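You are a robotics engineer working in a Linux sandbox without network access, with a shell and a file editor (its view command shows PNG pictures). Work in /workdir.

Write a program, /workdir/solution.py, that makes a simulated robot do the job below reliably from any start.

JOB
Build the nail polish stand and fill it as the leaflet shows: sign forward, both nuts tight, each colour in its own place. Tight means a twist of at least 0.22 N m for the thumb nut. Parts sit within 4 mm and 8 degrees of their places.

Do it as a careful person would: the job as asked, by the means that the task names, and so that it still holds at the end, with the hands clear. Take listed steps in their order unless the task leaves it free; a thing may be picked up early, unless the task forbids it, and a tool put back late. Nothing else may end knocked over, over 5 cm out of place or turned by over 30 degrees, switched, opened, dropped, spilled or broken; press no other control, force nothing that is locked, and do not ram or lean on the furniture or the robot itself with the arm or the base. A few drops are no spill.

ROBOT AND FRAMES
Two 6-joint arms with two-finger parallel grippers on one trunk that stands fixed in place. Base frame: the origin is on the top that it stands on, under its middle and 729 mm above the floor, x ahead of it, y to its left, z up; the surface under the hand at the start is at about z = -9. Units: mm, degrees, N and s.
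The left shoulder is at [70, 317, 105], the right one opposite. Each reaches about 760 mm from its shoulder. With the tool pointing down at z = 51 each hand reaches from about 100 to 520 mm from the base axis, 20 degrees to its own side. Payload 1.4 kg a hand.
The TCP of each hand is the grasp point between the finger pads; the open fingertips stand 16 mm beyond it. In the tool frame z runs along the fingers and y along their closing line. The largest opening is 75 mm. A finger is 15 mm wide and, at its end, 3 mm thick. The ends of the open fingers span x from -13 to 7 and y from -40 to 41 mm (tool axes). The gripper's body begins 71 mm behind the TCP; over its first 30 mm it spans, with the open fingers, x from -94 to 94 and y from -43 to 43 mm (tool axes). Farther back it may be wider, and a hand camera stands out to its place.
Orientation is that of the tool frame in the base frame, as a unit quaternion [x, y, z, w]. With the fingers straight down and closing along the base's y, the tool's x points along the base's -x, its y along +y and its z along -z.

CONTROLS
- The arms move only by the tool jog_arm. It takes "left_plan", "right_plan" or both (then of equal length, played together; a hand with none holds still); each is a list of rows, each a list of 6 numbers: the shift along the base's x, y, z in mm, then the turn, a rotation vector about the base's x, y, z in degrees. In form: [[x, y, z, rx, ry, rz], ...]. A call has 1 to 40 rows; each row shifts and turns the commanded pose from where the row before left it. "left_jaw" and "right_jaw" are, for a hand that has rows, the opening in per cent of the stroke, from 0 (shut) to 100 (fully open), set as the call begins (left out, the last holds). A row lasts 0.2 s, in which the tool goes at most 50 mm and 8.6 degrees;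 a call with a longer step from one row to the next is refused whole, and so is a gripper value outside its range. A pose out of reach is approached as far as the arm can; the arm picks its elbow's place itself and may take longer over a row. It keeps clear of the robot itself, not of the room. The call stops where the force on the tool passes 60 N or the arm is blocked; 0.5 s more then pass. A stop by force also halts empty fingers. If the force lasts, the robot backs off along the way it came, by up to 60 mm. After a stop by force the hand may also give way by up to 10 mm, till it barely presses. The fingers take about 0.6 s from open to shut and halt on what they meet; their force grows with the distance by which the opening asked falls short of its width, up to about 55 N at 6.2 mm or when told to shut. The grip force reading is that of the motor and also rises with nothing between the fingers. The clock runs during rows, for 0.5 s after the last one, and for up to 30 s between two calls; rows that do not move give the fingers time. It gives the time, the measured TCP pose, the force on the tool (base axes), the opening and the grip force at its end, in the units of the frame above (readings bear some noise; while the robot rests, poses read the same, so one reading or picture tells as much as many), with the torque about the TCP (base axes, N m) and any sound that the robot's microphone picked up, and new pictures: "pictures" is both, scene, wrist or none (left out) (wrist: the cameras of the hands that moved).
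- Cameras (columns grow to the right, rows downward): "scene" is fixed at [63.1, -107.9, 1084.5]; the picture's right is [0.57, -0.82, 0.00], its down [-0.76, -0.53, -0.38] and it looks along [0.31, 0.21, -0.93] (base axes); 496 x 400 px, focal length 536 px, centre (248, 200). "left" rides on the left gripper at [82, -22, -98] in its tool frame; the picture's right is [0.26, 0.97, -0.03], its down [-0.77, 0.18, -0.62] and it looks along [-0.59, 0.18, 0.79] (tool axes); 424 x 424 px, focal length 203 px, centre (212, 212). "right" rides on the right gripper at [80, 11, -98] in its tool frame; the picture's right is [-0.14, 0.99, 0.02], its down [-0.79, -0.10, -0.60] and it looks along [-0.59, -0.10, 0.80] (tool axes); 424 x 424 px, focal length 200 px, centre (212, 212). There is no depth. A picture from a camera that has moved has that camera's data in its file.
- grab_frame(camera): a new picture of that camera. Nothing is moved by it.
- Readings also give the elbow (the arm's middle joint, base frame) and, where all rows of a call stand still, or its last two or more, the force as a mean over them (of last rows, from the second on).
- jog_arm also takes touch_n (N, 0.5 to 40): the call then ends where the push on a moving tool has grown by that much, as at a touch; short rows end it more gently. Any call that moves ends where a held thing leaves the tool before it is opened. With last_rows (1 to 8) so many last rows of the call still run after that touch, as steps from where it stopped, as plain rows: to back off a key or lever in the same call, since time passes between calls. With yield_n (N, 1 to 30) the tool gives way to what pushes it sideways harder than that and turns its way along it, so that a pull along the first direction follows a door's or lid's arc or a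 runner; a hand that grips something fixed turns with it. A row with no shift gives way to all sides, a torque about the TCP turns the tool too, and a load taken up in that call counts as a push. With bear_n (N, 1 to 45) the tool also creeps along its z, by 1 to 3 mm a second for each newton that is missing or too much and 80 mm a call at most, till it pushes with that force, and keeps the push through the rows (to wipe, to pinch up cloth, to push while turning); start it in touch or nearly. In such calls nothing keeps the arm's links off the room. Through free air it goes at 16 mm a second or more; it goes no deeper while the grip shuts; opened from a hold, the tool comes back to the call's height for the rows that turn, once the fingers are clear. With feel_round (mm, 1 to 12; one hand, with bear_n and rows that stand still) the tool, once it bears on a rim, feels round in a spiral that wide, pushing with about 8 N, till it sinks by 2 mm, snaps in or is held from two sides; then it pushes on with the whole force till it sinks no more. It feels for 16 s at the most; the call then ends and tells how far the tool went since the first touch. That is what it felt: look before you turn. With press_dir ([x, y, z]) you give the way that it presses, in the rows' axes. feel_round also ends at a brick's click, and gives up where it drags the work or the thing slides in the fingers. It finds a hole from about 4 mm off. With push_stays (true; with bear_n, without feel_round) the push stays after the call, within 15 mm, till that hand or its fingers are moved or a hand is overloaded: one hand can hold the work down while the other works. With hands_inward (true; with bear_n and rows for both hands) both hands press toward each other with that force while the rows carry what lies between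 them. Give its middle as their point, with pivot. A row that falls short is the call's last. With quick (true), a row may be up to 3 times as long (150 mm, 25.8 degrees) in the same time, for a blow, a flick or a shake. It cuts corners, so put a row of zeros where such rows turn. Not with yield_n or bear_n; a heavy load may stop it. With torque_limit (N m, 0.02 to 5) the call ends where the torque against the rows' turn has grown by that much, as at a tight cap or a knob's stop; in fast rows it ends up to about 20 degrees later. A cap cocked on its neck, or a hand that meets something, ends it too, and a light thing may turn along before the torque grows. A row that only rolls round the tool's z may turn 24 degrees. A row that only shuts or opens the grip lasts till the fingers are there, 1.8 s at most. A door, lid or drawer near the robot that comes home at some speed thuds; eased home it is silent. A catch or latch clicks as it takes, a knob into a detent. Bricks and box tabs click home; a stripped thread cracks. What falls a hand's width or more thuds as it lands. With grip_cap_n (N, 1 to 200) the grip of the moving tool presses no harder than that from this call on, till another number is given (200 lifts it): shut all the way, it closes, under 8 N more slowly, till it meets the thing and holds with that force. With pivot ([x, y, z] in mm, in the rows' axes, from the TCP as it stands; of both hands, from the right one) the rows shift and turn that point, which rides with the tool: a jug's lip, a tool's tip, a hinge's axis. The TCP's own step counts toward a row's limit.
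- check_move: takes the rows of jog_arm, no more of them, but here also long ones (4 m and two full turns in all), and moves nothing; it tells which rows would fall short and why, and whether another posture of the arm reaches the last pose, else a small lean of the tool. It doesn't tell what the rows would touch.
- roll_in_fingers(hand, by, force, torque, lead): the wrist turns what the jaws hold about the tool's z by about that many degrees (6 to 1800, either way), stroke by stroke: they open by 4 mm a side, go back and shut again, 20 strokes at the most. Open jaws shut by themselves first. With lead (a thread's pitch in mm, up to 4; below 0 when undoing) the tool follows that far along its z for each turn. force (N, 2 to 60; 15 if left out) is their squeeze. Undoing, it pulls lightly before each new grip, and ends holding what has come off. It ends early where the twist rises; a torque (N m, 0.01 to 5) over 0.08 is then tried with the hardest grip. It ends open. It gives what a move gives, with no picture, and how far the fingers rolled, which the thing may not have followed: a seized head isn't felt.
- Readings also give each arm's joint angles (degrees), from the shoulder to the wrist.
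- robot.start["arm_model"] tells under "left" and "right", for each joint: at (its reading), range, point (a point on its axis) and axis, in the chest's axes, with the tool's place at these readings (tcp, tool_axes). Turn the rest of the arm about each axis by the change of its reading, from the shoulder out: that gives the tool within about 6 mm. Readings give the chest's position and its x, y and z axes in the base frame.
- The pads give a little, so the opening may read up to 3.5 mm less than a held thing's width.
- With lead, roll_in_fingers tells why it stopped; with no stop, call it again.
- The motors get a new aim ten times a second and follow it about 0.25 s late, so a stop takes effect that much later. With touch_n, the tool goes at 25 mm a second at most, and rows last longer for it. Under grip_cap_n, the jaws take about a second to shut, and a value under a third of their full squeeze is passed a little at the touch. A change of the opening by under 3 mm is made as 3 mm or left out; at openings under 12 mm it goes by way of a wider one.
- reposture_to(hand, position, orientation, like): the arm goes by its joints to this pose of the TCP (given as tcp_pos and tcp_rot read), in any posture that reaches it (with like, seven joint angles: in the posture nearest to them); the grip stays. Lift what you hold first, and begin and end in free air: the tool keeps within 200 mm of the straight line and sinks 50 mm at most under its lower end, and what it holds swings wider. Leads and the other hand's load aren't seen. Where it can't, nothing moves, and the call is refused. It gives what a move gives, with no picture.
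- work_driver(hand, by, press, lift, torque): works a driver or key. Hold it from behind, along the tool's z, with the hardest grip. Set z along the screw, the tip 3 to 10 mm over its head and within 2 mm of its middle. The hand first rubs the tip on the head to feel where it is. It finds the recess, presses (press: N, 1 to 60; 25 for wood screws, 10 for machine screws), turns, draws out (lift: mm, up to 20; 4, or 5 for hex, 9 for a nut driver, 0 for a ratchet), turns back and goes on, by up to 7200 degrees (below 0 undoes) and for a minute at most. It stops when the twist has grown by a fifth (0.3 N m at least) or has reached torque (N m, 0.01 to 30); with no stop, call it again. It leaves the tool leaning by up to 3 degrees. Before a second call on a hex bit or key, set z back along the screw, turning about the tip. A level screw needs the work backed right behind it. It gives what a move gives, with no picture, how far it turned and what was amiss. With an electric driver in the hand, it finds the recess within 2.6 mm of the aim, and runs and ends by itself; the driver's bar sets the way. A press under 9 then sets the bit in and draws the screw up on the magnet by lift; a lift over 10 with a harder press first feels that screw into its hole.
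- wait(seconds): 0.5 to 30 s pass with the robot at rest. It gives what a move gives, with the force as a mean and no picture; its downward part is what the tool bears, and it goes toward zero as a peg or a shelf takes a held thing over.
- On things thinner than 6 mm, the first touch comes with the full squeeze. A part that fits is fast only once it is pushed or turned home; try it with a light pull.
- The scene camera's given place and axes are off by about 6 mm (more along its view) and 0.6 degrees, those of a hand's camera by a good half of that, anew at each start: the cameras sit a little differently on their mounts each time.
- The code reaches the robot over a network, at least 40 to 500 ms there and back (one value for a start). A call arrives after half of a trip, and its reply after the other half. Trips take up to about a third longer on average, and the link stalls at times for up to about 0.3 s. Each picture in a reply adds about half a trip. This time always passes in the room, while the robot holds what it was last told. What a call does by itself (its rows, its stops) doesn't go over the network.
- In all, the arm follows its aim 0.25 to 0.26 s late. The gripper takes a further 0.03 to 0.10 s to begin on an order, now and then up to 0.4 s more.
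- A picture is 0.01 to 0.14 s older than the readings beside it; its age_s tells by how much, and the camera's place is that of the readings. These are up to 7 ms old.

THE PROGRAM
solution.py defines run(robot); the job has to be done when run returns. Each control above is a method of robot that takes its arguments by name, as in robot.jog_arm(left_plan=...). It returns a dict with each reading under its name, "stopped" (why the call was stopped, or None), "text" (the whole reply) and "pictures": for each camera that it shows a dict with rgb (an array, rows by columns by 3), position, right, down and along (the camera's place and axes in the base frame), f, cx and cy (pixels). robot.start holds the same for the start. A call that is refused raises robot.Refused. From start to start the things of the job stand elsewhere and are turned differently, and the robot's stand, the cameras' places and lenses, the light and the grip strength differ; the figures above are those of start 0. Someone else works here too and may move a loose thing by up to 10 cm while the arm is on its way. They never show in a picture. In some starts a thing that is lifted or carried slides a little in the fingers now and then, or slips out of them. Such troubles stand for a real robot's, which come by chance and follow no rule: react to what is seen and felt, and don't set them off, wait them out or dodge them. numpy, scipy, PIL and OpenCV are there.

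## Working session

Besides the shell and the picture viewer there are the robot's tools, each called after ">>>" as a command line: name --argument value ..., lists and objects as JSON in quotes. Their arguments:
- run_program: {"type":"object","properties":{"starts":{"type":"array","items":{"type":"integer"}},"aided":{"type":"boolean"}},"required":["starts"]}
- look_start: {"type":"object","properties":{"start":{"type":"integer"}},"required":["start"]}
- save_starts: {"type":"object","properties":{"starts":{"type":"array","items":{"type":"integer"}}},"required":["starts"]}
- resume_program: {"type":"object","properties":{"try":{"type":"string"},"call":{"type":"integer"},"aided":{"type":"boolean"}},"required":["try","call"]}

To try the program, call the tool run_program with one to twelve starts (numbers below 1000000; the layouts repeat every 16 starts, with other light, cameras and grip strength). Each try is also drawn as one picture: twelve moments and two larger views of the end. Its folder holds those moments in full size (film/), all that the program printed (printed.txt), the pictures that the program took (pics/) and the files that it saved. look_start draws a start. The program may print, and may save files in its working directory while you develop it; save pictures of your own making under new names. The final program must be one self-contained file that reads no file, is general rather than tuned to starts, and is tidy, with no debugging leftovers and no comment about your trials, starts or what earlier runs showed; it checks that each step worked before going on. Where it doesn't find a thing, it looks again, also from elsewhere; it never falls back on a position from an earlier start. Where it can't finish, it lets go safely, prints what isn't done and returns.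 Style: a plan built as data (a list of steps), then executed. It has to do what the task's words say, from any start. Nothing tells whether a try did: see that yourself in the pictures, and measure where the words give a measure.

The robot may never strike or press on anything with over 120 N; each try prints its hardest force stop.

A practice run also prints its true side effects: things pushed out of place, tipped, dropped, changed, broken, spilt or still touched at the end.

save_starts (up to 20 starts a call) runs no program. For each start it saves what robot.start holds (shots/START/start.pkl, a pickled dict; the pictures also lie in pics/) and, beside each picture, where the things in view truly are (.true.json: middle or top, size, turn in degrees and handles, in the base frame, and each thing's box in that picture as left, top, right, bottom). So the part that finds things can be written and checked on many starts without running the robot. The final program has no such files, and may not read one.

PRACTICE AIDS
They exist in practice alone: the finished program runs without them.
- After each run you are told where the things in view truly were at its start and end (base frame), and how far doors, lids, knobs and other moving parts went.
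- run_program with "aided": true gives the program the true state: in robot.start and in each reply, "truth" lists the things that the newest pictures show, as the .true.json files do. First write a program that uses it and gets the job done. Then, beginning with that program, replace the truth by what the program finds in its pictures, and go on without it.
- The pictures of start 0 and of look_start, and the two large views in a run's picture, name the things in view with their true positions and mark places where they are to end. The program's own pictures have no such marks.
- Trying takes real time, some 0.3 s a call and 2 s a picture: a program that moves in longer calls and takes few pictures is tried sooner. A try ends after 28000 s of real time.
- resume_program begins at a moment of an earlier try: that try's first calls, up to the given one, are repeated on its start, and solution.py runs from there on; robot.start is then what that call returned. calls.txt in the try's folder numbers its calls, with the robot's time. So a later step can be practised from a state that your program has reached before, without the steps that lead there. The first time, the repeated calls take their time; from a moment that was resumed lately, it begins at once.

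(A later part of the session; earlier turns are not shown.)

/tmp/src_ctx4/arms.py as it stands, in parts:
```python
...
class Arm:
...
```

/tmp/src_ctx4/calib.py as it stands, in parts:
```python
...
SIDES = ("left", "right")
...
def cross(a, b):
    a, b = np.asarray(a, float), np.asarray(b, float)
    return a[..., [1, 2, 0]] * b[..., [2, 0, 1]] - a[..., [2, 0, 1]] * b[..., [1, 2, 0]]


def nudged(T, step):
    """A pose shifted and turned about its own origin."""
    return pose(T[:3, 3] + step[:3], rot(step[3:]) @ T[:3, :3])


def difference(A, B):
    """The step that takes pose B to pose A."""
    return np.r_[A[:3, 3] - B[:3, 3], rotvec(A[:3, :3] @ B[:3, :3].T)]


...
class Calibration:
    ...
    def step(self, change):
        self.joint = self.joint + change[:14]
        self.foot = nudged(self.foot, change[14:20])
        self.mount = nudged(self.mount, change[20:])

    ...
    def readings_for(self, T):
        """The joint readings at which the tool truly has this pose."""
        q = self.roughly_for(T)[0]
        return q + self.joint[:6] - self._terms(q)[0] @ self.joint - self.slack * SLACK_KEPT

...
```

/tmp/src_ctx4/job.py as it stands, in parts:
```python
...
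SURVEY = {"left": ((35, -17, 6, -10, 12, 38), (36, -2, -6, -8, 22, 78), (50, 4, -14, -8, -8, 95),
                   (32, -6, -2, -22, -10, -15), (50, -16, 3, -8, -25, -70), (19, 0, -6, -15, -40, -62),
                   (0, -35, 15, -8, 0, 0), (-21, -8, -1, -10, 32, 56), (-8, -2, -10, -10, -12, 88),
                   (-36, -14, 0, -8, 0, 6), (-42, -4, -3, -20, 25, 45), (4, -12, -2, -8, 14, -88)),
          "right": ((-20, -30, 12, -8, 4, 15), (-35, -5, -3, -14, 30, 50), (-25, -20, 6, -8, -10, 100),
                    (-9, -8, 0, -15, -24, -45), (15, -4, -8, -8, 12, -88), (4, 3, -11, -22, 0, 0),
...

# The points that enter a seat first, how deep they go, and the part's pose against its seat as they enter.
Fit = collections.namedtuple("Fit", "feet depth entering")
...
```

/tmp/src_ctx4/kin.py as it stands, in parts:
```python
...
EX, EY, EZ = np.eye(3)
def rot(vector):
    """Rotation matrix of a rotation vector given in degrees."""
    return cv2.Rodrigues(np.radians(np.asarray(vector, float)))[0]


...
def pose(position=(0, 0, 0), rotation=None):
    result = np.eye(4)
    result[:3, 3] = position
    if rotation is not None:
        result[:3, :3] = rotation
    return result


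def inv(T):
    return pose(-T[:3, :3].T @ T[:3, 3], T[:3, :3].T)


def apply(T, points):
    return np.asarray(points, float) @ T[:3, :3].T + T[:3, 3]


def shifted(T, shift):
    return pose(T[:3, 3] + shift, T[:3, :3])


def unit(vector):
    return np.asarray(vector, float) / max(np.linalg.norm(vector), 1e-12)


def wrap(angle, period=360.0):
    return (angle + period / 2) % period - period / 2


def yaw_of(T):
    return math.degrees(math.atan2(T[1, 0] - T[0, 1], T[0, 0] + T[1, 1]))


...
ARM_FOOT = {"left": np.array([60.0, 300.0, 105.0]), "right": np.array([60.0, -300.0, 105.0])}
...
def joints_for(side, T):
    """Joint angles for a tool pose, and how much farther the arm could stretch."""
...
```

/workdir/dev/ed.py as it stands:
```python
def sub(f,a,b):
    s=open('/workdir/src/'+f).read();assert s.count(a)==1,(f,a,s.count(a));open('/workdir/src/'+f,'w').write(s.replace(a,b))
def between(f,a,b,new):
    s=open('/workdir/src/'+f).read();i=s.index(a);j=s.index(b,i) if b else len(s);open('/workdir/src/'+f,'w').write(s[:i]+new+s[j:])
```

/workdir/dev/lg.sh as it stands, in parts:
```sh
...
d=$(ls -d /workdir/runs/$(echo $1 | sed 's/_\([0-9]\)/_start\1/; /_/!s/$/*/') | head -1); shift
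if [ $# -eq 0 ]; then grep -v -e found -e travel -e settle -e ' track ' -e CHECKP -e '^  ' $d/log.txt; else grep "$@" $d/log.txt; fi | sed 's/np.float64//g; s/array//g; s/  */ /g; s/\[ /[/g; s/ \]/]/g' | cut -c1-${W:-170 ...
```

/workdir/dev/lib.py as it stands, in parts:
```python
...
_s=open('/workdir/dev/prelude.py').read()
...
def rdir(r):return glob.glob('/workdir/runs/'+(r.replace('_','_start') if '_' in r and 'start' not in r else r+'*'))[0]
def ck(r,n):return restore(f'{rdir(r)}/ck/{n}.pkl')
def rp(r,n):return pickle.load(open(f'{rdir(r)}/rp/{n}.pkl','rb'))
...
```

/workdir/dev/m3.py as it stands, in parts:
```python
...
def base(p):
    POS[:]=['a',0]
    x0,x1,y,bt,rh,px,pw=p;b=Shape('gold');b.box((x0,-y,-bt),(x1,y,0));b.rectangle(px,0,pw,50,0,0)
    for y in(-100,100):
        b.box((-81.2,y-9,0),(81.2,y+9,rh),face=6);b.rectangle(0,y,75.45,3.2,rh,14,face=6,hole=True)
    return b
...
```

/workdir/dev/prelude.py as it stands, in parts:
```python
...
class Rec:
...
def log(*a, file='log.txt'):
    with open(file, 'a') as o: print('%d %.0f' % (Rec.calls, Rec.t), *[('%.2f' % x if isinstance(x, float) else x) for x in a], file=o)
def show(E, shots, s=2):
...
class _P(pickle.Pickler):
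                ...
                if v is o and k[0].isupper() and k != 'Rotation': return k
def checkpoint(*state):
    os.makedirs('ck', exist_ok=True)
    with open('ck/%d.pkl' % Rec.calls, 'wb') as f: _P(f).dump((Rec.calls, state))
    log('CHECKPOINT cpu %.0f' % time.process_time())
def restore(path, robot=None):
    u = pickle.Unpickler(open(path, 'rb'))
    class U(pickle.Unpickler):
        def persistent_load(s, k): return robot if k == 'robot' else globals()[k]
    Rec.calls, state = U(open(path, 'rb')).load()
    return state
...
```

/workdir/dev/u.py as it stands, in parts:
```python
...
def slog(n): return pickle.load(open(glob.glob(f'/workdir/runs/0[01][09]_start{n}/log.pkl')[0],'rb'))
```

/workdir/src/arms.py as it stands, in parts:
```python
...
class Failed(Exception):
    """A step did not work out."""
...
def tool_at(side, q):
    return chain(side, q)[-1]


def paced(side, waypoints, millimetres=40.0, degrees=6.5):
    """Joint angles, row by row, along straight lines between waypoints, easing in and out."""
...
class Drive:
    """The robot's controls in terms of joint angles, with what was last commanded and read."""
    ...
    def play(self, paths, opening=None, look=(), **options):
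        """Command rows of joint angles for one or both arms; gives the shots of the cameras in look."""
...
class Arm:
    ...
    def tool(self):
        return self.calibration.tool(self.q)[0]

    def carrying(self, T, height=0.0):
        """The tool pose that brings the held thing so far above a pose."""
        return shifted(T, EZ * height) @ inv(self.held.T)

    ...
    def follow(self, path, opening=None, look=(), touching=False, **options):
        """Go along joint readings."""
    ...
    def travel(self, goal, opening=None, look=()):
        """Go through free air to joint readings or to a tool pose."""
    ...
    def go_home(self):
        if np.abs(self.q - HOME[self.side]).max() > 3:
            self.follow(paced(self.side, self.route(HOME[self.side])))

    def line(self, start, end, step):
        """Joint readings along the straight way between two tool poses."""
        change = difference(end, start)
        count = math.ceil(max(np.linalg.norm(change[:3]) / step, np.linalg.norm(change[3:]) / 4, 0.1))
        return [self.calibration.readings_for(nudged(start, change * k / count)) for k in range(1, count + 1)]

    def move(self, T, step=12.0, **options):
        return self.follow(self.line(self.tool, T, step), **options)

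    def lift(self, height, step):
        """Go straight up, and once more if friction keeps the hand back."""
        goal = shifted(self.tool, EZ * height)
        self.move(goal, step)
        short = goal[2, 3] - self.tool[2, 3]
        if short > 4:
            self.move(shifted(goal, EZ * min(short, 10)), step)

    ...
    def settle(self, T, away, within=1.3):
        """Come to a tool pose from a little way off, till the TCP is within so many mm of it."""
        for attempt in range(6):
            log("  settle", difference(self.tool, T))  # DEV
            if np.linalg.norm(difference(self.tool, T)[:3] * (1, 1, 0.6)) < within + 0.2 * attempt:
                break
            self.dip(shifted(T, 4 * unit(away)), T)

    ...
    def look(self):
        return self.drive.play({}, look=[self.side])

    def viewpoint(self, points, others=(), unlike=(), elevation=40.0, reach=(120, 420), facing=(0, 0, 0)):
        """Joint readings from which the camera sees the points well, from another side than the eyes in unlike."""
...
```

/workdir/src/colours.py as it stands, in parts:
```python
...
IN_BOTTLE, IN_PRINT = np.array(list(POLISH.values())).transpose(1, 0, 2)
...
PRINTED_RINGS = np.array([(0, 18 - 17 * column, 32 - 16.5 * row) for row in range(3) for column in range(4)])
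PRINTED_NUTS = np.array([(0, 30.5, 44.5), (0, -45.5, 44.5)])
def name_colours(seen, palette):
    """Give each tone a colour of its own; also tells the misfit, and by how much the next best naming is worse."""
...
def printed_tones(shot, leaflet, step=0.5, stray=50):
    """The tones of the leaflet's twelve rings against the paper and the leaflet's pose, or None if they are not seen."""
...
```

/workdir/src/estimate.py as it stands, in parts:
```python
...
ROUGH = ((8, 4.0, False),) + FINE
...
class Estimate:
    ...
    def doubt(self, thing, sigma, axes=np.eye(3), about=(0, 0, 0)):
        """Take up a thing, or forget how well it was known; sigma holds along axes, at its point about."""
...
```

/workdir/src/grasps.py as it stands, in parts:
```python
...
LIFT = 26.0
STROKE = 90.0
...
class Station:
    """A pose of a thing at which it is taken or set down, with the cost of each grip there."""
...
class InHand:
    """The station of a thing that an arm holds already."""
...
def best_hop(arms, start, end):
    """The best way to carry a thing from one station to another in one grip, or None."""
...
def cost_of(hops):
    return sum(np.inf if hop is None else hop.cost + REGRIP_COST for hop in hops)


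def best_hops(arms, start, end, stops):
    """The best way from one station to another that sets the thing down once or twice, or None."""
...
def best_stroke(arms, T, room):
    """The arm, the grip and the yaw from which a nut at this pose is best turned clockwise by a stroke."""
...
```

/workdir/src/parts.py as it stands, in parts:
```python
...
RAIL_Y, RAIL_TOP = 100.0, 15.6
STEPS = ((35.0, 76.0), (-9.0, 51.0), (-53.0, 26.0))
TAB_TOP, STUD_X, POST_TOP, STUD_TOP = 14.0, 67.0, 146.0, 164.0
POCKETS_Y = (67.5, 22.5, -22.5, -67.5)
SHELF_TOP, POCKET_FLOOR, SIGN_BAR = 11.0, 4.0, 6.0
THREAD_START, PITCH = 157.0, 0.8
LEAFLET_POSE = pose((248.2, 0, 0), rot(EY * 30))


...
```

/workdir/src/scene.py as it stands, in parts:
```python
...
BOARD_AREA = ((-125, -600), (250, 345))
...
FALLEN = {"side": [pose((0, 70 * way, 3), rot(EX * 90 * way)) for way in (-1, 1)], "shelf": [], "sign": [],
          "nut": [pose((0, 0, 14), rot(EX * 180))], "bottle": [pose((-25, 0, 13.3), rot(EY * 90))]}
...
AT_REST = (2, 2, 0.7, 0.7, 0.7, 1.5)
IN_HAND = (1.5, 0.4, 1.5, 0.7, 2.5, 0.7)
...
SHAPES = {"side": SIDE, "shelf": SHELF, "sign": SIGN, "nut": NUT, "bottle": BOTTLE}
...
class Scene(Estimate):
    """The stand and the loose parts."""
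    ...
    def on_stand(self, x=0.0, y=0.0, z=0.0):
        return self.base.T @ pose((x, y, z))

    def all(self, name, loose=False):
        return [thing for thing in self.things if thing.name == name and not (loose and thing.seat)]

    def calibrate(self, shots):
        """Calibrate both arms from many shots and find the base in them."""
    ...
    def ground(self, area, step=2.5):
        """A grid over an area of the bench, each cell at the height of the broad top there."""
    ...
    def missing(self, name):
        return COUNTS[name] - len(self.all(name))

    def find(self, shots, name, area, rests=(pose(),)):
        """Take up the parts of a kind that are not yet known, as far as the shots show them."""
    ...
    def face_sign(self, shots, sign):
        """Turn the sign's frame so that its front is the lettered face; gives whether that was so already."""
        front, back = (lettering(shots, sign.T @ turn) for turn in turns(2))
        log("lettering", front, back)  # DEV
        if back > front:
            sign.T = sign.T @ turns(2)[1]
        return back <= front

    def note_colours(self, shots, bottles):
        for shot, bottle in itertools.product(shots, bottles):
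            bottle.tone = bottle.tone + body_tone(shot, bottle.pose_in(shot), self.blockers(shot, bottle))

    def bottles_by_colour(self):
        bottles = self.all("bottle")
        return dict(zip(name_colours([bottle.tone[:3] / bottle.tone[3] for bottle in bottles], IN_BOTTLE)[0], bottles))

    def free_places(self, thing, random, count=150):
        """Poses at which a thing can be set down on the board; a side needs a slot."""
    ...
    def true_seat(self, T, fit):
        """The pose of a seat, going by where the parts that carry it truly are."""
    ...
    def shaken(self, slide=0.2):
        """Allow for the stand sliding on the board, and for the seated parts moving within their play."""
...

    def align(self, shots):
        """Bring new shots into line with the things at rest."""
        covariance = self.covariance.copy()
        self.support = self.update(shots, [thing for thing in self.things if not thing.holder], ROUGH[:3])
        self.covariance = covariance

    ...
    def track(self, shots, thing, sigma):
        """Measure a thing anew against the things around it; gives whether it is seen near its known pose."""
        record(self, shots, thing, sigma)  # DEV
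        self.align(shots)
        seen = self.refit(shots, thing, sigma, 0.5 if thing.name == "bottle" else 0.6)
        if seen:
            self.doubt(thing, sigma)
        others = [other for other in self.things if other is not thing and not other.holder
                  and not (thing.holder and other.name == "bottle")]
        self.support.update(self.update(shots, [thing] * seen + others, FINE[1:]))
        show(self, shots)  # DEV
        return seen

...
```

```bash
cd /workdir; python - <<'E'
import sys;sys.path.insert(0,'dev')
from ed import *
sub('scene.py','def align(self, shots):','def align(self, shots, without=None):')
sub('scene.py','[thing for thing in self.things if not thing.holder], ROUGH[:3])','[thing for thing in self.things if not thing.holder and thing is not without], ROUGH[:3])')
sub('scene.py','        self.align(shots)\n','        self.align(shots, thing)\n')
between('job.py','# The points that enter',None,'''# Where the kit lays out each kind of part, and the spots to look at for a part that is not there.
LAID_OUT = {"side": BOARD_AREA, "sign": BOARD_AREA, "shelf": BOARD_AREA,
            "nut": ((-112, -370), (218, -110)), "bottle": ((-112, 60), (218, 400))}
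SEARCH_SPOTS = [(x, y) for x in (-150, 0, 160) for y in (400, 240, 80, -80, -240, -400, -560, 540)]

# The points that enter a seat first, how deep they go, and the part's pose against its seat as they enter.
Fit = collections.namedtuple("Fit", "feet depth entering")
FITS = {"side": Fit(((-73, 0, 0),), RAIL_TOP, pose((5, 0, 3.8), rot(-3 * EY))),
        "shelf": Fit(((0, -RAIL_Y, 0), (0, RAIL_Y, 0)), TAB_TOP, pose()),
        "sign": Fit(((0, -RAIL_Y, 0), (0, RAIL_Y, 0)), STUD_TOP - POST_TOP, pose()),
        "nut": Fit(((0, 0, 0),), STUD_TOP - THREAD_START, pose()),
        "bottle": Fit(((0, 0, 0),), SHELF_TOP - POCKET_FLOOR, pose())}
FULL_GRIP, BOTTLE_GRIP = 200, 30

# Twists in N m: at which a nut is felt to seat, the least that counts as tight with a margin, and the aim.
SEATING_TWIST, LEAST_TWIST, TIGHT_TWIST = 0.12, 0.28, 0.37


class Worker:
    def __init__(self, robot):
        self.scene = Scene(robot.start)
        self.drive = Drive(robot, self.scene)
        self.arms = [Arm(side, self.drive, self.scene) for side in SIDES]
        self.arms[0].other, self.arms[1].other = self.arms[::-1]
        self.random = np.random.default_rng(0)
        self.colours = {}
        self.last_seen = {name: np.mean(area, 0) for name, area in LAID_OUT.items()} | {"bottle": np.array([60, 390])}

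    # ---- looking

    def survey(self):
        """Calibrate the arms and find the base and all loose parts."""
        if not self.scene.base:
            paths = {}
            for arm in self.arms:
                T = tool_at(arm.side, arm.q)
                across = cross(unit((T[:3, 3] - ARM_FOOT[arm.side]) * (1, 1, 0)), EZ)
                raised = [pose((*T[:2, 3], z), rot(across * lean) @ T[:3, :3]) for z, lean in ((170, 14), (225, 28))]
                paths[arm.side] = paced(arm.side, [arm.q] + [joints_for(arm.side, T)[0] for T in raised * int(T[2, 3] < 170)])
            shots = self.drive.play(paths)
            for views in zip(*SURVEY.values()):
                shots += self.drive.play({side: paced(side, [self.drive.command[side], np.array(q, float)])
                                          for side, q in zip(SURVEY, views)}, look=SIDES)
            self.scene.calibrate(shots)
            for name, area in LAID_OUT.items():
                self.scene.find(shots, name, area)
            self.scene.note_colours(shots, self.scene.all("bottle"))
        self.find_missing()

    def look_at(self, points, count=2, **wishes):
        """Shots of some points from different sides, by the free hands in turn."""
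        shots = []
        for arm in sorted(self.arms, key=lambda arm: np.linalg.norm(ARM_FOOT[arm.side] - points[0])) * count:
            if len(shots) < count and not arm.held:
                view = arm.viewpoint(points, unlike=[shot.camera[:3, 3] for shot in shots], **wishes)
                if view is not None:
                    arm.other.go_home()
                    shots += arm.travel(view, look=[arm.side])
                    self.scene.align(shots[-1:])
                    show(self.scene, shots[-1:])  # DEV
        return shots

    def find_missing(self):
        """Search for each part that is not known, outward from where it was last seen."""
        scene = self.scene
        for name in SHAPES:
            last, shots = self.last_seen[name], []
            for spot in [last] + sorted(np.array(SEARCH_SPOTS), key=lambda spot: np.linalg.norm(spot - last)):
                if not scene.missing(name):
                    break
                log("search", name, spot)  # DEV
                points = apply(scene.bench, scene.ground((spot - 60, spot + 60), 60).reshape(-1, 3) + 12 * EZ)
                shots = shots[-9:] + self.look_at(points, 2 if shots else 3, elevation=60, reach=(220, 420))
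                reach = 110 + SHAPES[name].radius
                scene.find(shots, name, (spot - reach, spot + reach), [pose()] + FALLEN[name])
                scene.note_colours(shots[-3:], scene.all("bottle"))
            if scene.missing(name):
                raise Failed("a %s is nowhere to be seen" % name)

    def lose(self, thing, point):
        """Forget a thing, so that it is searched for from this point."""
        self.scene.things.remove(thing)
        self.last_seen[thing.name] = apply(inv(self.scene.bench), point)[:2]

    def measure(self, thing, shots):
        """Measure a thing at rest, and make sure that those around it are still in their places."""
        gone = self.scene.gone(shots, thing.T[:3, 3]) if self.scene.track(shots, thing, AT_REST) else [thing]
        for lost in gone:
            self.lose(lost, lost.T[:3, 3])
        if gone:
            raise Failed("a %s is not where it was" % gone[0].name)

    def measure_held(self, arm, shots, within=np.inf):
        """Measure the thing in a hand; it must not have slipped by more than so many mm."""
        if arm.width < 2 or not self.scene.track(shots, arm.held, IN_HAND):
            raise Failed("the %s is not seen in the hand" % arm.held.name)
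        slip = difference(arm.held.T @ arm.grasp.T, pose())
        if np.linalg.norm(slip * (1, 1, 1, 0, 0.6, 0)) > within:
            log("SLIP", slip)  # DEV
            raise Failed("the %s slipped in the fingers" % arm.held.name)

    def read_leaflet(self):
        """Read which colour belongs in which pocket."""
        leaflet, readings = self.scene.bench @ LEAFLET_POSE, []
        for _ in range(3):
            points = apply(leaflet, np.vstack([PRINTED_RINGS, PRINTED_NUTS]) - EX)
            for shot in self.look_at(points, reach=(110, 260), facing=-leaflet[:3, 0]):
                if seen := printed_tones(shot, leaflet):
                    readings.append(seen[0])
                    leaflet = seen[1]
                    log("leaflet", name_colours(seen[0], IN_PRINT), seen[0].round(2).tolist(), file="leaflet.txt")  # DEV
            if len(readings) > 1:
                names, misfit, lead = name_colours(np.median(readings, 0), IN_PRINT)
                if misfit < 0.6 and lead > 0.015 and sum(name_colours(seen, IN_PRINT)[0] == names for seen in readings) > 1:
                    self.colours = dict(zip(POCKETS, names))
                    return
        raise Failed("the leaflet's colours are not clear")

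    def watch(self, arm, points, tools):
        """Bring the other hand's camera to where it sees these points while this hand goes through some poses."""
        solids = [solid for T in tools for solid in arm.solids(arm.calibration.readings_for(T))] + arm.solids()
        view = arm.other.viewpoint(points, solids, [(tools[0] @ arm.calibration.mount)[:3, 3]], 30)
        if view is None:
            arm.other.go_home()
        elif view is not arm.other.q:
            arm.other.travel(view)

    # ---- moving parts

    def plan_hops(self, things, seat):
        """The part among these that is best brought to a seat, and the hops that bring it there."""
        choices = []
        for thing in things:
            room = self.arms[0].room([thing])
            start = InHand(self.arms[SIDES.index(thing.holder)]) if thing.holder else Station(thing, thing.T, room)
            end = Station(thing, self.scene.on_stand(*seat), room, (0, -4, -8, -11) if thing.name == "sign" else (0,))
            choices.append((thing, [best_hop(self.arms, start, end)], start, end))
        best = min(choices, key=lambda choice: cost_of(choice[1]))[:2]
        for thing, _, start, end in sorted(choices, key=lambda choice: choice[0].T[0, 3]):
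            if cost_of(best[1]) > 7.5 and len(best[1]) == 1:
                stops = (Station(thing, T, end.room) for T in self.scene.free_places(thing, self.random))
                best = min(best, (thing, best_hops(self.arms, start, end, stops) or [None]), key=lambda choice: cost_of(choice[1]))
        if not all(best[1]):
            raise Failed("no grip brings the %s to its place" % things[0].name)
        log("hops", [(h.arm.side, round(h.cost, 1), h.grip.T[:3, 3], h.grip.T[:3, 2], (inv(self.scene.base.T) @ h.goal)[:3, 3]) for h in best[1]])  # DEV
        return best

    def take(self, thing, hop):
        """Grip a part and lift it; if it slips at that, set it back."""
        arm, scene = hop.arm, self.scene

        def at_grip(out=0.0):
            return shifted(thing.T @ hop.take.turn @ hop.grip.T, hop.take.away * out)

        shots = arm.travel(at_grip(1), hop.grip.opening, [arm.side])
        self.measure(thing, shots)
        if thing.name == "bottle":
            named = scene.bottles_by_colour()
            scene.note_colours(shots, [thing])
            if named != scene.bottles_by_colour():
                raise Failed("the bottle shows another colour from close by")
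        arm.settle(at_grip(0.9), hop.take.away, 2.5)
        arm.grasp, arm.way_out = hop.grip, hop.take.away
        self.measure(thing, arm.move(shifted(at_grip(), 3 * unit(hop.take.away)), 6, look=[arm.side]))
        arm.settle(at_grip(), hop.take.away)
        arm.grip(0, grip_cap_n=BOTTLE_GRIP if thing.name == "bottle" else FULL_GRIP)
        log("gripped", arm.width, self.drive.reply[arm.side + "_finger_force"], difference(arm.tool, at_grip()))  # DEV
        if abs(arm.width - hop.grip.width + 0.6) > 3:
            raise Failed("the fingers missed the " + thing.name)
        origin, taken_at = thing.T @ hop.take.turn, arm.tool
        thing.T, thing.holder, arm.held = inv(hop.grip.T), arm.side, thing
        scene.doubt(thing, IN_HAND)
        arm.lift(LIFT, 4)
        try:
            self.measure_held(arm, arm.look(), 6)
        except Failed:
            if arm.width > 2:
                lowest = min(apply(arm.tool @ thing.T, thing.shape.edges[:, :3])[:, 2] - apply(origin, thing.shape.edges[:, :3])[:, 2].min())
                arm.move(pose((*taken_at[:2, 3], arm.tool[2, 3] - lowest - 2), taken_at[:3, :3]), 3, touching=True)
                arm.move(arm.carrying(origin, -2), 3, touching=True)
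                self.release(arm, origin)
            raise
        arm.way_out = None

    def release(self, arm, T, look=()):
        """Let go of the held thing at about this pose, draw back and see where it is."""
        thing = arm.held
        thing.T, thing.holder, arm.held = T, None, None
        self.scene.doubt(thing, AT_REST)
        arm.grip(arm.width + 6)
        self.measure(thing, self.draw_back(arm, look or [arm.side]))
        log("released", difference(thing.T, T))  # DEV

    def draw_back(self, arm, look=()):
        """Open the fingers and take them away from what is between them."""
        way, arm.way_out = arm.way_out, None
        arm.grip(arm.grasp.opening)
        return arm.move(shifted(arm.tool, way), 7, look=look)

    def set_down(self, thing, hop):
        """Stand the held thing on the board."""
        arm, goal = hop.arm, hop.goal @ hop.leave.turn
        self.measure_held(arm, arm.travel(arm.carrying(goal, LIFT - 3), look=[arm.side]), 8)
        arm.way_out = hop.leave.away
        arm.move(arm.carrying(goal, 5), 5)
        for press in (3, 6, 9):
            self.measure_held(arm, arm.move(arm.carrying(goal, -press), 2.5, touching=True, look=[arm.side]))
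            log("set down", difference(arm.tool @ thing.T, goal))  # DEV
            if (arm.tool @ thing.T - goal)[2, 3] < 1.5:
                break
        self.release(arm, hop.goal)

    def enter(self, thing, hop):
        """Peck at a seat till the part's feet are in it; gives the correction of the aim and the last height."""
        arm, fit, scene = hop.arm, FITS[thing.name], self.scene

        def entering():
            return shifted(scene.true_seat(hop.goal, fit) @ fit.entering @ hop.leave.turn, EZ * fit.depth)

        def dip(high, low, **options):
            return arm.dip(*(arm.carrying(nudged(entering(), aim), height) for height in (high, low)), **options)

        aim, press = np.r_[-7 * (thing.name == "shelf") * hop.goal[:3, 0], 0, 0, 0], 4.0
        points = [apply(hop.goal, foot) + (x, y, fit.depth + 2) for foot in fit.feet for x in (-8, 8) for y in (-8, 8)]
        above = arm.carrying(nudged(hop.goal @ hop.leave.turn, aim), LIFT)
        arm.travel(above)
        self.watch(arm, points, [arm.carrying(hop.goal @ hop.leave.turn)])
        if np.linalg.norm(difference(arm.tool, above)) > 25:
            arm.travel(above)
        self.measure_held(arm, self.drive.play({}, look=SIDES), 7)
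        arm.way_out = hop.leave.away
        if aim.any():
            dip(9, 4)
        aim[:] = 0
        self.measure_held(arm, dip(6, 2.5, look=SIDES), 7)
        for attempt in range(10):
            scene.shaken()
            self.measure_held(arm, dip(4.5, -press, touching=True, look=SIDES), 9)
            miss = apply(arm.tool @ thing.T, fit.feet) - apply(entering(), fit.feet)
            log("peck", (miss @ hop.goal[:3, :3]).ravel(), difference(arm.tool @ thing.T, entering())[3:], aim, press)  # DEV
            if miss[:, 2].max() < -2:
                return aim, fit.depth - press
            turned = difference(arm.tool @ thing.T, entering())[3:] * (0.3, 0.3, thing.name in ("side", "shelf", "sign"))
            aim -= max(0.3, 1 / (attempt + 1.6)) * np.r_[miss.mean(0)[:2], 0, turned]
            press = min(press + (miss[:, 2].min() > 0.6 or miss[:, 2].mean() < 1.5 - press) * 1.5, 9)
        raise Failed("the %s does not go in" % thing.name)

    def fit(self, thing, hop):
        """Set the held part into its seat."""
        arm, fit = hop.arm, FITS[thing.name]
        aim, height = self.enter(thing, hop)
        seat = nudged(self.scene.true_seat(hop.goal, fit), aim)
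        level = pose(-fit.entering[0, 3] * EX)
        ways = [(fit.entering, height), (level @ pose((0, 0, fit.entering[2, 3]), fit.entering[:3, :3]), height),
                (level, max(height - 3, -2.5)), (pose(), -2.5)]
        for press, within in ((4, 2.2), (6, 2.5), (8, 3), (0, 0.4 * fit.depth)):
            ways = [arm.carrying(seat @ T @ hop.leave.turn, z) for T, z in ways]
            self.scene.shaken()
            path = [q for a, b in zip(ways, ways[1:]) for q in arm.line(a, b, 2)]
            self.measure_held(arm, arm.follow(path, touching=True, look=SIDES))
            left = apply(inv(seat) @ arm.tool @ thing.T, [*fit.feet, -np.array(fit.feet[0])])[:, 2]
            log("home", left, difference(arm.tool @ thing.T, seat @ hop.leave.turn))  # DEV
            if left.max() < within:
                self.scene.shaken()
                return self.release(arm, self.scene.true_seat(hop.goal, fit), SIDES)
            ways = [(pose((x, y, 0)), -press) for x, y in ((0, 0), (4, 0), (0, 4), (-4, 0), (0, -4), (0, 0))]
        raise Failed("the %s does not go home" % thing.name)

    def sits_in(self, thing, seat):
        off = inv(self.scene.on_stand(*seat)) @ thing.T
        return np.linalg.norm(apply(off, thing.shape.centre) - thing.shape.centre) < 3.6 and off[2, 2] > math.cos(math.radians(5))

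    def place(self, name, seat):
        """Bring a part to its seat; a bottle has to be of the colour that the leaflet shows there."""
        self.find_missing()
        goal = self.scene.on_stand(*seat)
        things = [self.scene.bottles_by_colour()[self.colours[seat]]] if name == "bottle" else self.scene.all(name, loose=True)
        begun = [thing for thing in things if thing.holder or np.linalg.norm((thing.T - goal)[:3, 3]) < 40]
        for arm in self.arms:
            if arm.held and arm.held not in things:
                self.put_away(arm)
        thing, hops = self.plan_hops(begun or things, seat)
        thing.seat = None
        for hop in hops:
            if thing.holder:
                hop.arm.grasp = hop.grip
            else:
                self.take(thing, hop)
            (self.fit if hop is hops[-1] or name == "side" else self.set_down)(thing, hop)
        if not self.sits_in(thing, seat):
            self.measure(thing, self.look_at([apply(thing.T, thing.shape.centre)], reach=(2 * thing.shape.radius + 80, 420)))
        if not self.sits_in(thing, seat):
            raise Failed("the %s does not sit right" % name)
        thing.seat = seat

    def check_sign(self):
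        """See that the lettering faces the front."""
        sign, = self.scene.all("sign")
        points = apply(sign.T, [(-4, y, z) for y in (-50, 50) for z in (10, 38)])
        if not self.scene.face_sign(self.look_at(points, 1, elevation=25, facing=-sign.T[:3, 0]), sign):
            sign.seat = None
            raise Failed("the sign faces the back")

    def tighten(self, seat):
        """Run a nut down its stud stroke by stroke, then turn it on in small steps till it takes the twist."""
        scene, nut = self.scene, next(nut for nut in self.scene.all("nut") if nut.seat == seat)
        low = pose(apply(scene.base.T, (*seat[:2], POST_TOP + SIGN_BAR)))
        ease, arm, grip, first = best_stroke(self.arms, shifted(low, 1.5 * EZ), self.arms[0].room([nut]))
        log("stroke", ease, arm.side, grip.T[:3, 2], first)  # DEV
        if ease < 0:
            raise Failed("no hand can turn the nut")

        def at(angle, height=1.5):
            return pose(nut.T[:3, 3] + EZ * height, rot(EZ * (first - angle))) @ grip.T

        def angle_now():
            return wrap(first - yaw_of(arm.tool @ inv(grip.T)))

        def swing(start, end, step, height=1.5, pause=0, **options):
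            angles = [start] * pause + list(np.linspace(start, end, math.ceil(abs(end - start) / step) + 1))
            return arm.follow([arm.calibration.readings_for(at(angle, height)) for angle in angles], **options)

        def let_go(end, look):
            shots = swing(angle_now(), end, 8, pause=3, opening=grip.opening, look=look)
            if shots:
                scene.shaken(0.6)
                self.measure(nut, shots)
                log("nut", (inv(low) @ nut.T)[:3, 3])  # DEV

        def draw_up(idle, press):
            """The twist that the nut has taken when the aim is met, the stand turns along or the stroke ends."""
            angle, yaw, twists = angle_now(), yaw_of(scene.base.T), [0, 0]
            while angle < STROKE and abs(yaw_of(scene.base.T) - yaw) < 1.2 and np.mean(twists[-2:]) < TIGHT_TWIST:
                scene.shaken(3)
                scene.track(swing(angle, angle + 3.5, 2, 1.5 - press, touching=True, look=SIDES), nut, AT_REST)
                angle, twists = angle + 3.5, twists + [self.drive.reply[arm.side + "_torque"][2] - idle]
                log("twist", angle, twists[-1], yaw_of(scene.base.T) - yaw, arm.width, self.drive.command[arm.side] - arm.q)  # DEV
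            return np.convolve(twists, (0.5, 0.5)).max(), abs(yaw_of(scene.base.T) - yaw) > 1.2

        arm.travel(at(STROKE / 2, 20), grip.opening)
        self.watch(arm, apply(nut.T, [(x, y, 8) for x in (-14, 14) for y in (-14, 14)]), [at(a) for a in (0, STROKE / 2, STROKE)])
        self.measure(nut, arm.travel(at(STROKE / 2, 18), look=SIDES))
        arm.settle(at(STROKE / 2, 16), EZ, 2)
        arm.grasp, arm.way_out = grip, EZ * 20
        arm.move(at(STROKE / 2, 2.5), 5)
        idles, press = [], 0
        for stroke in range(45):
            let_go(0, SIDES * (stroke % 3 == 0))
            arm.grip(0, grip_cap_n=FULL_GRIP)
            if abs(arm.width - grip.width) > 3.5:
                raise Failed("the fingers missed the nut")
            try:
                swing(0, STROKE, 6.5, 0 if stroke < 3 else 1, touching=True, torque_limit=SEATING_TWIST)
                idles.append(self.drive.reply[arm.side + "_torque"][2])
                log("idle", idles[-1], arm.width)  # DEV
                nut.T = shifted(nut.T, -EZ * PITCH * STROKE / 360)
            except Stopped:
                twist, slid = draw_up(np.median(idles + [0.07]), press)
                if twist > (LEAST_TWIST if slid else TIGHT_TWIST):
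                    break
                press = min(press + 7 * slid, 21)
        else:
            raise Failed("the nut does not come tight")
        let_go(STROKE / 2, SIDES)
        self.measure(nut, self.draw_back(arm, SIDES))
        log("nut", (inv(low) @ nut.T)[:3, 3])  # DEV
        if nut.T[2, 3] - low[2, 3] > 3:
            raise Failed("the nut is tight before it is down")
        print("A nut is tight at %.2f N m." % twist)

    def inspect(self):
        """See that every part sits in its seat and every bottle has its pocket's colour."""
        scene = self.scene
        scene.shaken(1)
        shots = self.look_at(apply(scene.base.T, np.add(POCKETS, (-15, 0, 25))), reach=(220, 420), facing=-scene.base.T[:3, 0])
        scene.note_colours(shots, scene.all("bottle"))
        colours = {bottle: colour for colour, bottle in scene.bottles_by_colour().items()}
        for bottle, colour in colours.items():
            self.measure(bottle, shots)
            log("inspect", colour, self.colours[bottle.seat], difference(bottle.T, scene.on_stand(*bottle.seat))[:3])  # DEV
            if colour != self.colours[bottle.seat] or not self.sits_in(bottle, bottle.seat):
                bottle.seat = None
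        amiss = [thing.name for thing in scene.things if not (thing.seat and (thing.name == "nut" or self.sits_in(thing, thing.seat)))]
        if amiss:
            raise Failed("a %s is not in its place" % amiss[0])

    # ---- getting out of trouble

    def recover(self):
        """Bring both hands back into free air, and note what they have lost."""
        for arm in self.arms:
            if arm.held and arm.width < 2:
                self.lose(arm.held, apply(arm.tool @ arm.held.T, arm.held.shape.centre))
                arm.held = None
            if arm.way_out is not None and arm.held:
                arm.way_out = None
                arm.lift(LIFT - 4, 4)
            elif arm.way_out is not None:
                self.draw_back(arm)

    def put_away(self, arm):
        """Set the held thing down in a free place."""
        thing, start = arm.held, InHand(arm)
        stops = (Station(thing, T, arm.room()) for T in self.scene.free_places(thing, self.random, 40))
        hop = min((best_hop(self.arms, start, stop) for stop in stops), key=lambda hop: cost_of([hop]), default=None)
        if hop is None:
            raise Failed("there is no free place for the " + thing.name)
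        arm.grasp = hop.grip
        (self.fit if thing.name == "side" else self.set_down)(thing, hop)

    def stand_clear(self):
        for arm in self.arms:
            if arm.held:
                self.put_away(arm)
        for arm in sorted(self.arms, key=lambda arm: -arm.tool[2, 3]):
            arm.go_home()


# ---------------------------------------------------------------- the plan

Step = collections.namedtuple("Step", "words action arguments", defaults=[()])
ROWS = ("back", "middle", "front")
STUDS = {"left": (STUD_X, RAIL_Y, THREAD_START), "right": (STUD_X, -RAIL_Y, THREAD_START)}
PLAN = [
    Step("find the parts", Worker.survey),
    Step("fit the left side", Worker.place, ("side", (0, RAIL_Y, 0))),
    Step("fit the right side", Worker.place, ("side", (0, -RAIL_Y, 0))),
    Step("read the colours from the leaflet", Worker.read_leaflet),
    *[Step("fit the %s shelf" % row, Worker.place, ("shelf", (x, 0, z))) for row, (x, z) in zip(ROWS, STEPS)][::-1],
    Step("fit the sign", Worker.place, ("sign", (STUD_X, 0, POST_TOP))),
    Step("check that the sign faces forward", Worker.check_sign),
    *[step for side, stud in STUDS.items() for step in (Step("put on the %s nut" % side, Worker.place, ("nut", stud)),
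                                                        Step("tighten the %s nut" % side, Worker.tighten, (stud,)))],
    *[Step("fill pocket %d of the %s row" % (k % 4 + 1, ROWS[k // 4]), Worker.place, ("bottle", pocket))
      for k, pocket in enumerate(POCKETS)],
    Step("check the filled stand", Worker.inspect),
]
LAST_STEP = Step("take the hands clear", Worker.stand_clear)
MOST_ATTEMPTS = 7


def attempt(robot, worker, step):
    """Carry out a step; gives whether it worked."""
    checkpoint(worker)  # DEV
    log("STEP", step.words)  # DEV
    try:
        worker.recover()
        step.action(worker, *step.arguments)
    except (Failed, robot.Refused) as trouble:
        print("Trying to %s: %s." % (step.words, trouble))
        log("FAILED", trouble)  # DEV
        return False
    return True


def steps_left(worker):
    filled = {(thing.name, thing.seat) for thing in worker.scene.things}
    return [step for step in PLAN if not (step.arguments in filled if step.action is Worker.place else step.words in worker.done)]


def carry_out(robot, worker):
    attempts = collections.Counter()
    while (steps := steps_left(worker)) and attempts[steps[0]] < MOST_ATTEMPTS:
        attempts[steps[0]] += 1
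        if attempt(robot, worker, steps[0]):
            worker.done.add(steps[0].words)
    if not any(attempt(robot, worker, LAST_STEP) for _ in range(3)):
        steps.append(LAST_STEP)
    print("Not done: %s." % "; ".join(step.words for step in steps) if steps else "The stand is built and filled.")


def run(robot):
    carry_out(robot, Worker(robot))
''')
sub('job.py','        self.colours = {}\n','        self.colours, self.done = {}, set()\n')
sub('parts.py','THREAD_START, PITCH = 157.0, 0.8\n','THREAD_START, PITCH = 157.0, 0.8\nPOCKETS = [(x, y, z + POCKET_FLOOR) for x, z in STEPS for y in POCKETS_Y]\n')
E
cat > dev/e1.py <<'E'
RESUME=None
def run(robot):
    r=Rec(robot)
    try:
        w=restore('/workdir/runs/%s_start%s/ck/%d.pkl'%RESUME,r)[0] if RESUME else Worker(r)
        carry_out(r,w);checkpoint(w)
    except Exception: log(traceback.format_exc());print(traceback.format_exc()[-200:])
E
sh dev/mk.sh e1.py
```

```text
(no output)
```

```bash
cd /workdir/dev; cat > d1.py <<'E'
from lib import *
os.makedirs('/workdir/runs/000_start0/ck',exist_ok=True);os.chdir('/workdir/runs/000_start0')
exec(_s[_s.index('def checkpoint'):_s.index('def restore')]) if '_s' in dir() else None
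import lib
class Fake:
    Refused=Exception
    def __init__(s,L):s.start=L[0];s.L=iter(L[1:])
    def jog_arm(s,**k):return next(s.L)
for n in map(int,sys.argv[1:]):
    w=Worker(Rec(Fake(slog(n))));t0=time.process_time();w.find_missing=lambda:None;L=[]
    lib.log=lambda *a,**k:L.append(a) if a[0]=='lettering' else None
    w.survey();del w.find_missing
    print(n,{k:w.scene.missing(k) for k in SHAPES if w.scene.missing(k)},np.array(L[0][1:]),name_colours([b.tone[:3]/b.tone[3] for b in w.scene.all('bottle')],IN_BOTTLE)[1:],'t %.1f'%(time.process_time()-t0),flush=True)
    with open(f'ck/{n}.pkl','wb') as f:lib._P(f).dump((0,(w,)))
E
cat > d3.py <<'E'
from lib import *
def fm(h):
    G=h.grip.T;return '%s%.0f'%(h.arm.side[0].upper(),h.cost)
for n in map(int,sys.argv[1:]):
    w,=ck('000_0',n);E=w.scene;o=str(n);t0=time.process_time()
    for st in PLAN:
        if st.action is Worker.place:
            name,seat=st.arguments;c=E.all(name,True)
            if name=='bottle':c=c[:1]
            if not c:continue
            try:t,h=w.plan_hops(c,seat);o+=' '+name[:2]*(name!='bottle')+'>'.join(map(fm,h))
            except Failed:t=c[0];o+=' '+name[:2]+':NONE'
            t.T=E.on_stand(*seat);t.seat=seat
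        if st.action is Worker.tighten:
            e,a,g,y=best_stroke(w.arms,E.on_stand(*seat[:2],153.5),w.arms[0].room([t]));o+='(%.1f%s%d,%d)'%(e,a.side[0],round(np.degrees(np.arccos(-g.T[2,2]))),y)
    print(o,'t%.0f'%(time.process_time()-t0),flush=True)
E
(python d1.py 96 97 98 99 100 101 102 103 > /tmp/o1 2>&1; python d3.py 96 97 98 99 100 101 102 103 >> /tmp/o1 2>&1) & (python d1.py 104 105 106 107 108 109 110 111 > /tmp/o2 2>&1;python d3.py 104 105 106 107 108 109 110 111 >> /tmp/o2 2>&1); wait; cat /tmp/o1 /tmp/o2 | sed 's/np.float64//g' | cut -c1-200
```

```text
96 {} [0.35 0.  ] ((0.2377989440085464), (0.1022176793127903)) t 13.9
97 {} [0.43 0.  ] ((0.09744098124211219), (0.13885330589652134)) t 14.2
98 {} [-0.15  0.  ] ((0.14222748482832673), (0.07916886170078091)) t 13.9
99 {} [-0.16  0.  ] ((0.33581115858782845), (0.11859763743515067)) t 14.3
100 {} [-0.17  0.  ] ((0.11984441878970634), (0.12377235439514475)) t 14.5
101 {} [-0.15  0.  ] ((0.06165693267154405), (0.09720986450293753)) t 13.7
102 {} [-0.18  0.  ] ((0.0599175915859025), (0.09072315291571)) t 13.6
103 {} [-0.16  0.  ] ((0.25532236102076045), (0.1111866611623275)) t 14.5
96 siL7>L5 siL5 shL4 shL4 shL5 siR9 nuL3(6.1l25,-300) nuL3(6.7l25,-337) L2 L3 L3 L3 L4 L2 L2 L2 L3 L2 L2 L3 t11
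97 siR4>L3 siR5 shR3 shR4 shR4 siR3>R4 nuL4(10.6l35,-337) nuR4(8.8r35,-270) L3 L2 L2 L3 L2 L2 L2 L3 L2 L2 L2 L2 t7
98 siR5>L3 siR4 shR3 shR5 shR4 siR3>R4 nuL4(6.8l25,-315) nuL5(7.4l25,-352) L2 L3 L3 L2 L2 L2 L2 L2 L2 L2 L2 L2 t8
99 siL7 siR4 shR4 shR4 shR5 siR5 nuL3(10.6l35,-337) nuL4(7.3r35,-270) L2 L3 L3 L2 L2 L2 L2 L2 L3 L2 L2 R2 t10
100 siR4>L3 siR4 shR3 shR4 shR4 siR4 nuL4(11.5l35,-345) nuR4(11.2r35,-277) L2 L4 L2 L2 L2 L2 L2 L2 L2 L2 L2 L2 t7
101 siR3>L3 siR4 shR3 shR3 shR4 siR3>R3 nuL4(7.7l35,-345) nuR4(11.2r35,-270) L2 L2 L2 L2 L2 L2 L2 L2 L4 L2 L2 L2 t7
102 siL8 siL7 shR3 shR4 shR6 siR3>L4 nuL4(9.4l35,-330) nuR4(7.3l25,-352) L2 L2 L5 L4 L2 L2 L2 L2 L2 L2 L2 L2 t9
103 siR4>L3 siR5 shR3 shR4 shR5 siR3>R4 nuL4(7.8l35,-337) nuR4(7.3l25,0) L3 L2 L2 L3 L2 L2 L2 L2 L2 L2 L2 L2 t8
104 {'shelf': 1, 'bottle': 1} [-0.16  0.  ] ((0.06687006146062048), (0.09400310894434409)) t 13.5
105 {'bottle': 1} [-0.15  0.  ] ((0.18334135943193816), (0.10954830940917556)) t 14.2
106 {'bottle': 1} [-0.18  0.  ] ((0.14161692367728732), (0.04357333373219316)) t 13.9
107 {} [-0.17  0.  ] ((0.10178789322909859), (0.12018363464470949)) t 14.3
108 {} [-0.18  0.  ] ((0.10746675816514668), (0.11268601328429866)) t 14.0
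109 {'bottle': 1} [-0.15  0.  ] ((0.17518614103568259), (0.08821206509255519)) t 14.2
110 {} [0.17 0.  ] ((0.06511601630650866), (0.053173841684161186)) t 13.8
111 {} [0.14 0.  ] ((0.16736019977296307), (0.1123464170857823)) t 13.8
104 siR4>L3 siR6 shR5 shR4 siR3>R4 nuL3(8.2l35,-337) nuL4(7.4l25,-352) L2 L2 L2 L2 L2 L2 L2 L2 L2 L3 L2 t8
105 siL7>L3 siL7 shL4 shR4 shL5 siR3>L7 nuL4(6.7l25,-307) nuL4(7.2l25,-345) L6 L2 L2 L2 L2 L2 L2 L2 L2 L2 L2 t8
106 siR5>L3 siR4 shR3 shR4 shR7 siR5 nuL3(10.3l35,-337) nuR4(11.2r35,-270) L7 L2 L2 L2 L2 L2 L2 L2 L2 L2 L2 t12
107 siR3>L3 siR5 shR3 shR4 shR5 siR3>R4 nuL4(5.7l25,-330) nuR5(5.6r35,-270) L2 L2 L2 L2 L2 L2 L2 L2 L2 L2 L2 L2 t7
108 siR4>L3 siR4 shR3 shR4 shR9 siR3>R5 nuL4(9.0l35,-337) nuR4(4.7l30,-352) L2 L2 L2 L2 L2 L2 L2 R2 L2 L2 L2 L2 t15
109 siL7>L5 siL7 shL4 shL4 sh:NONE siR4>L7 nuL4(3.8l30,-300) nuL5(4.7l25,-337) L3 L3 L3 L2 L2 L3 L2 L2 L2 L2 L2 t22
110 siL7>L5 siL7 shL4 shL4 shL8 si:NONE nuL4(3.8l30,-300) nuL4(5.5l25,-345) L3 L3 L2 L4 L2 L2 L2 L2 L2 L2 L2 L2 t25
111 siR3>L3 siR4 shR3 shR4 shR9 siR4 nuL4(7.3l25,-330) nuR4(11.3r35,-270) L2 L2 L2 L2 L2 L2 L3 L2 L2 L2 L2 L2 t18
```

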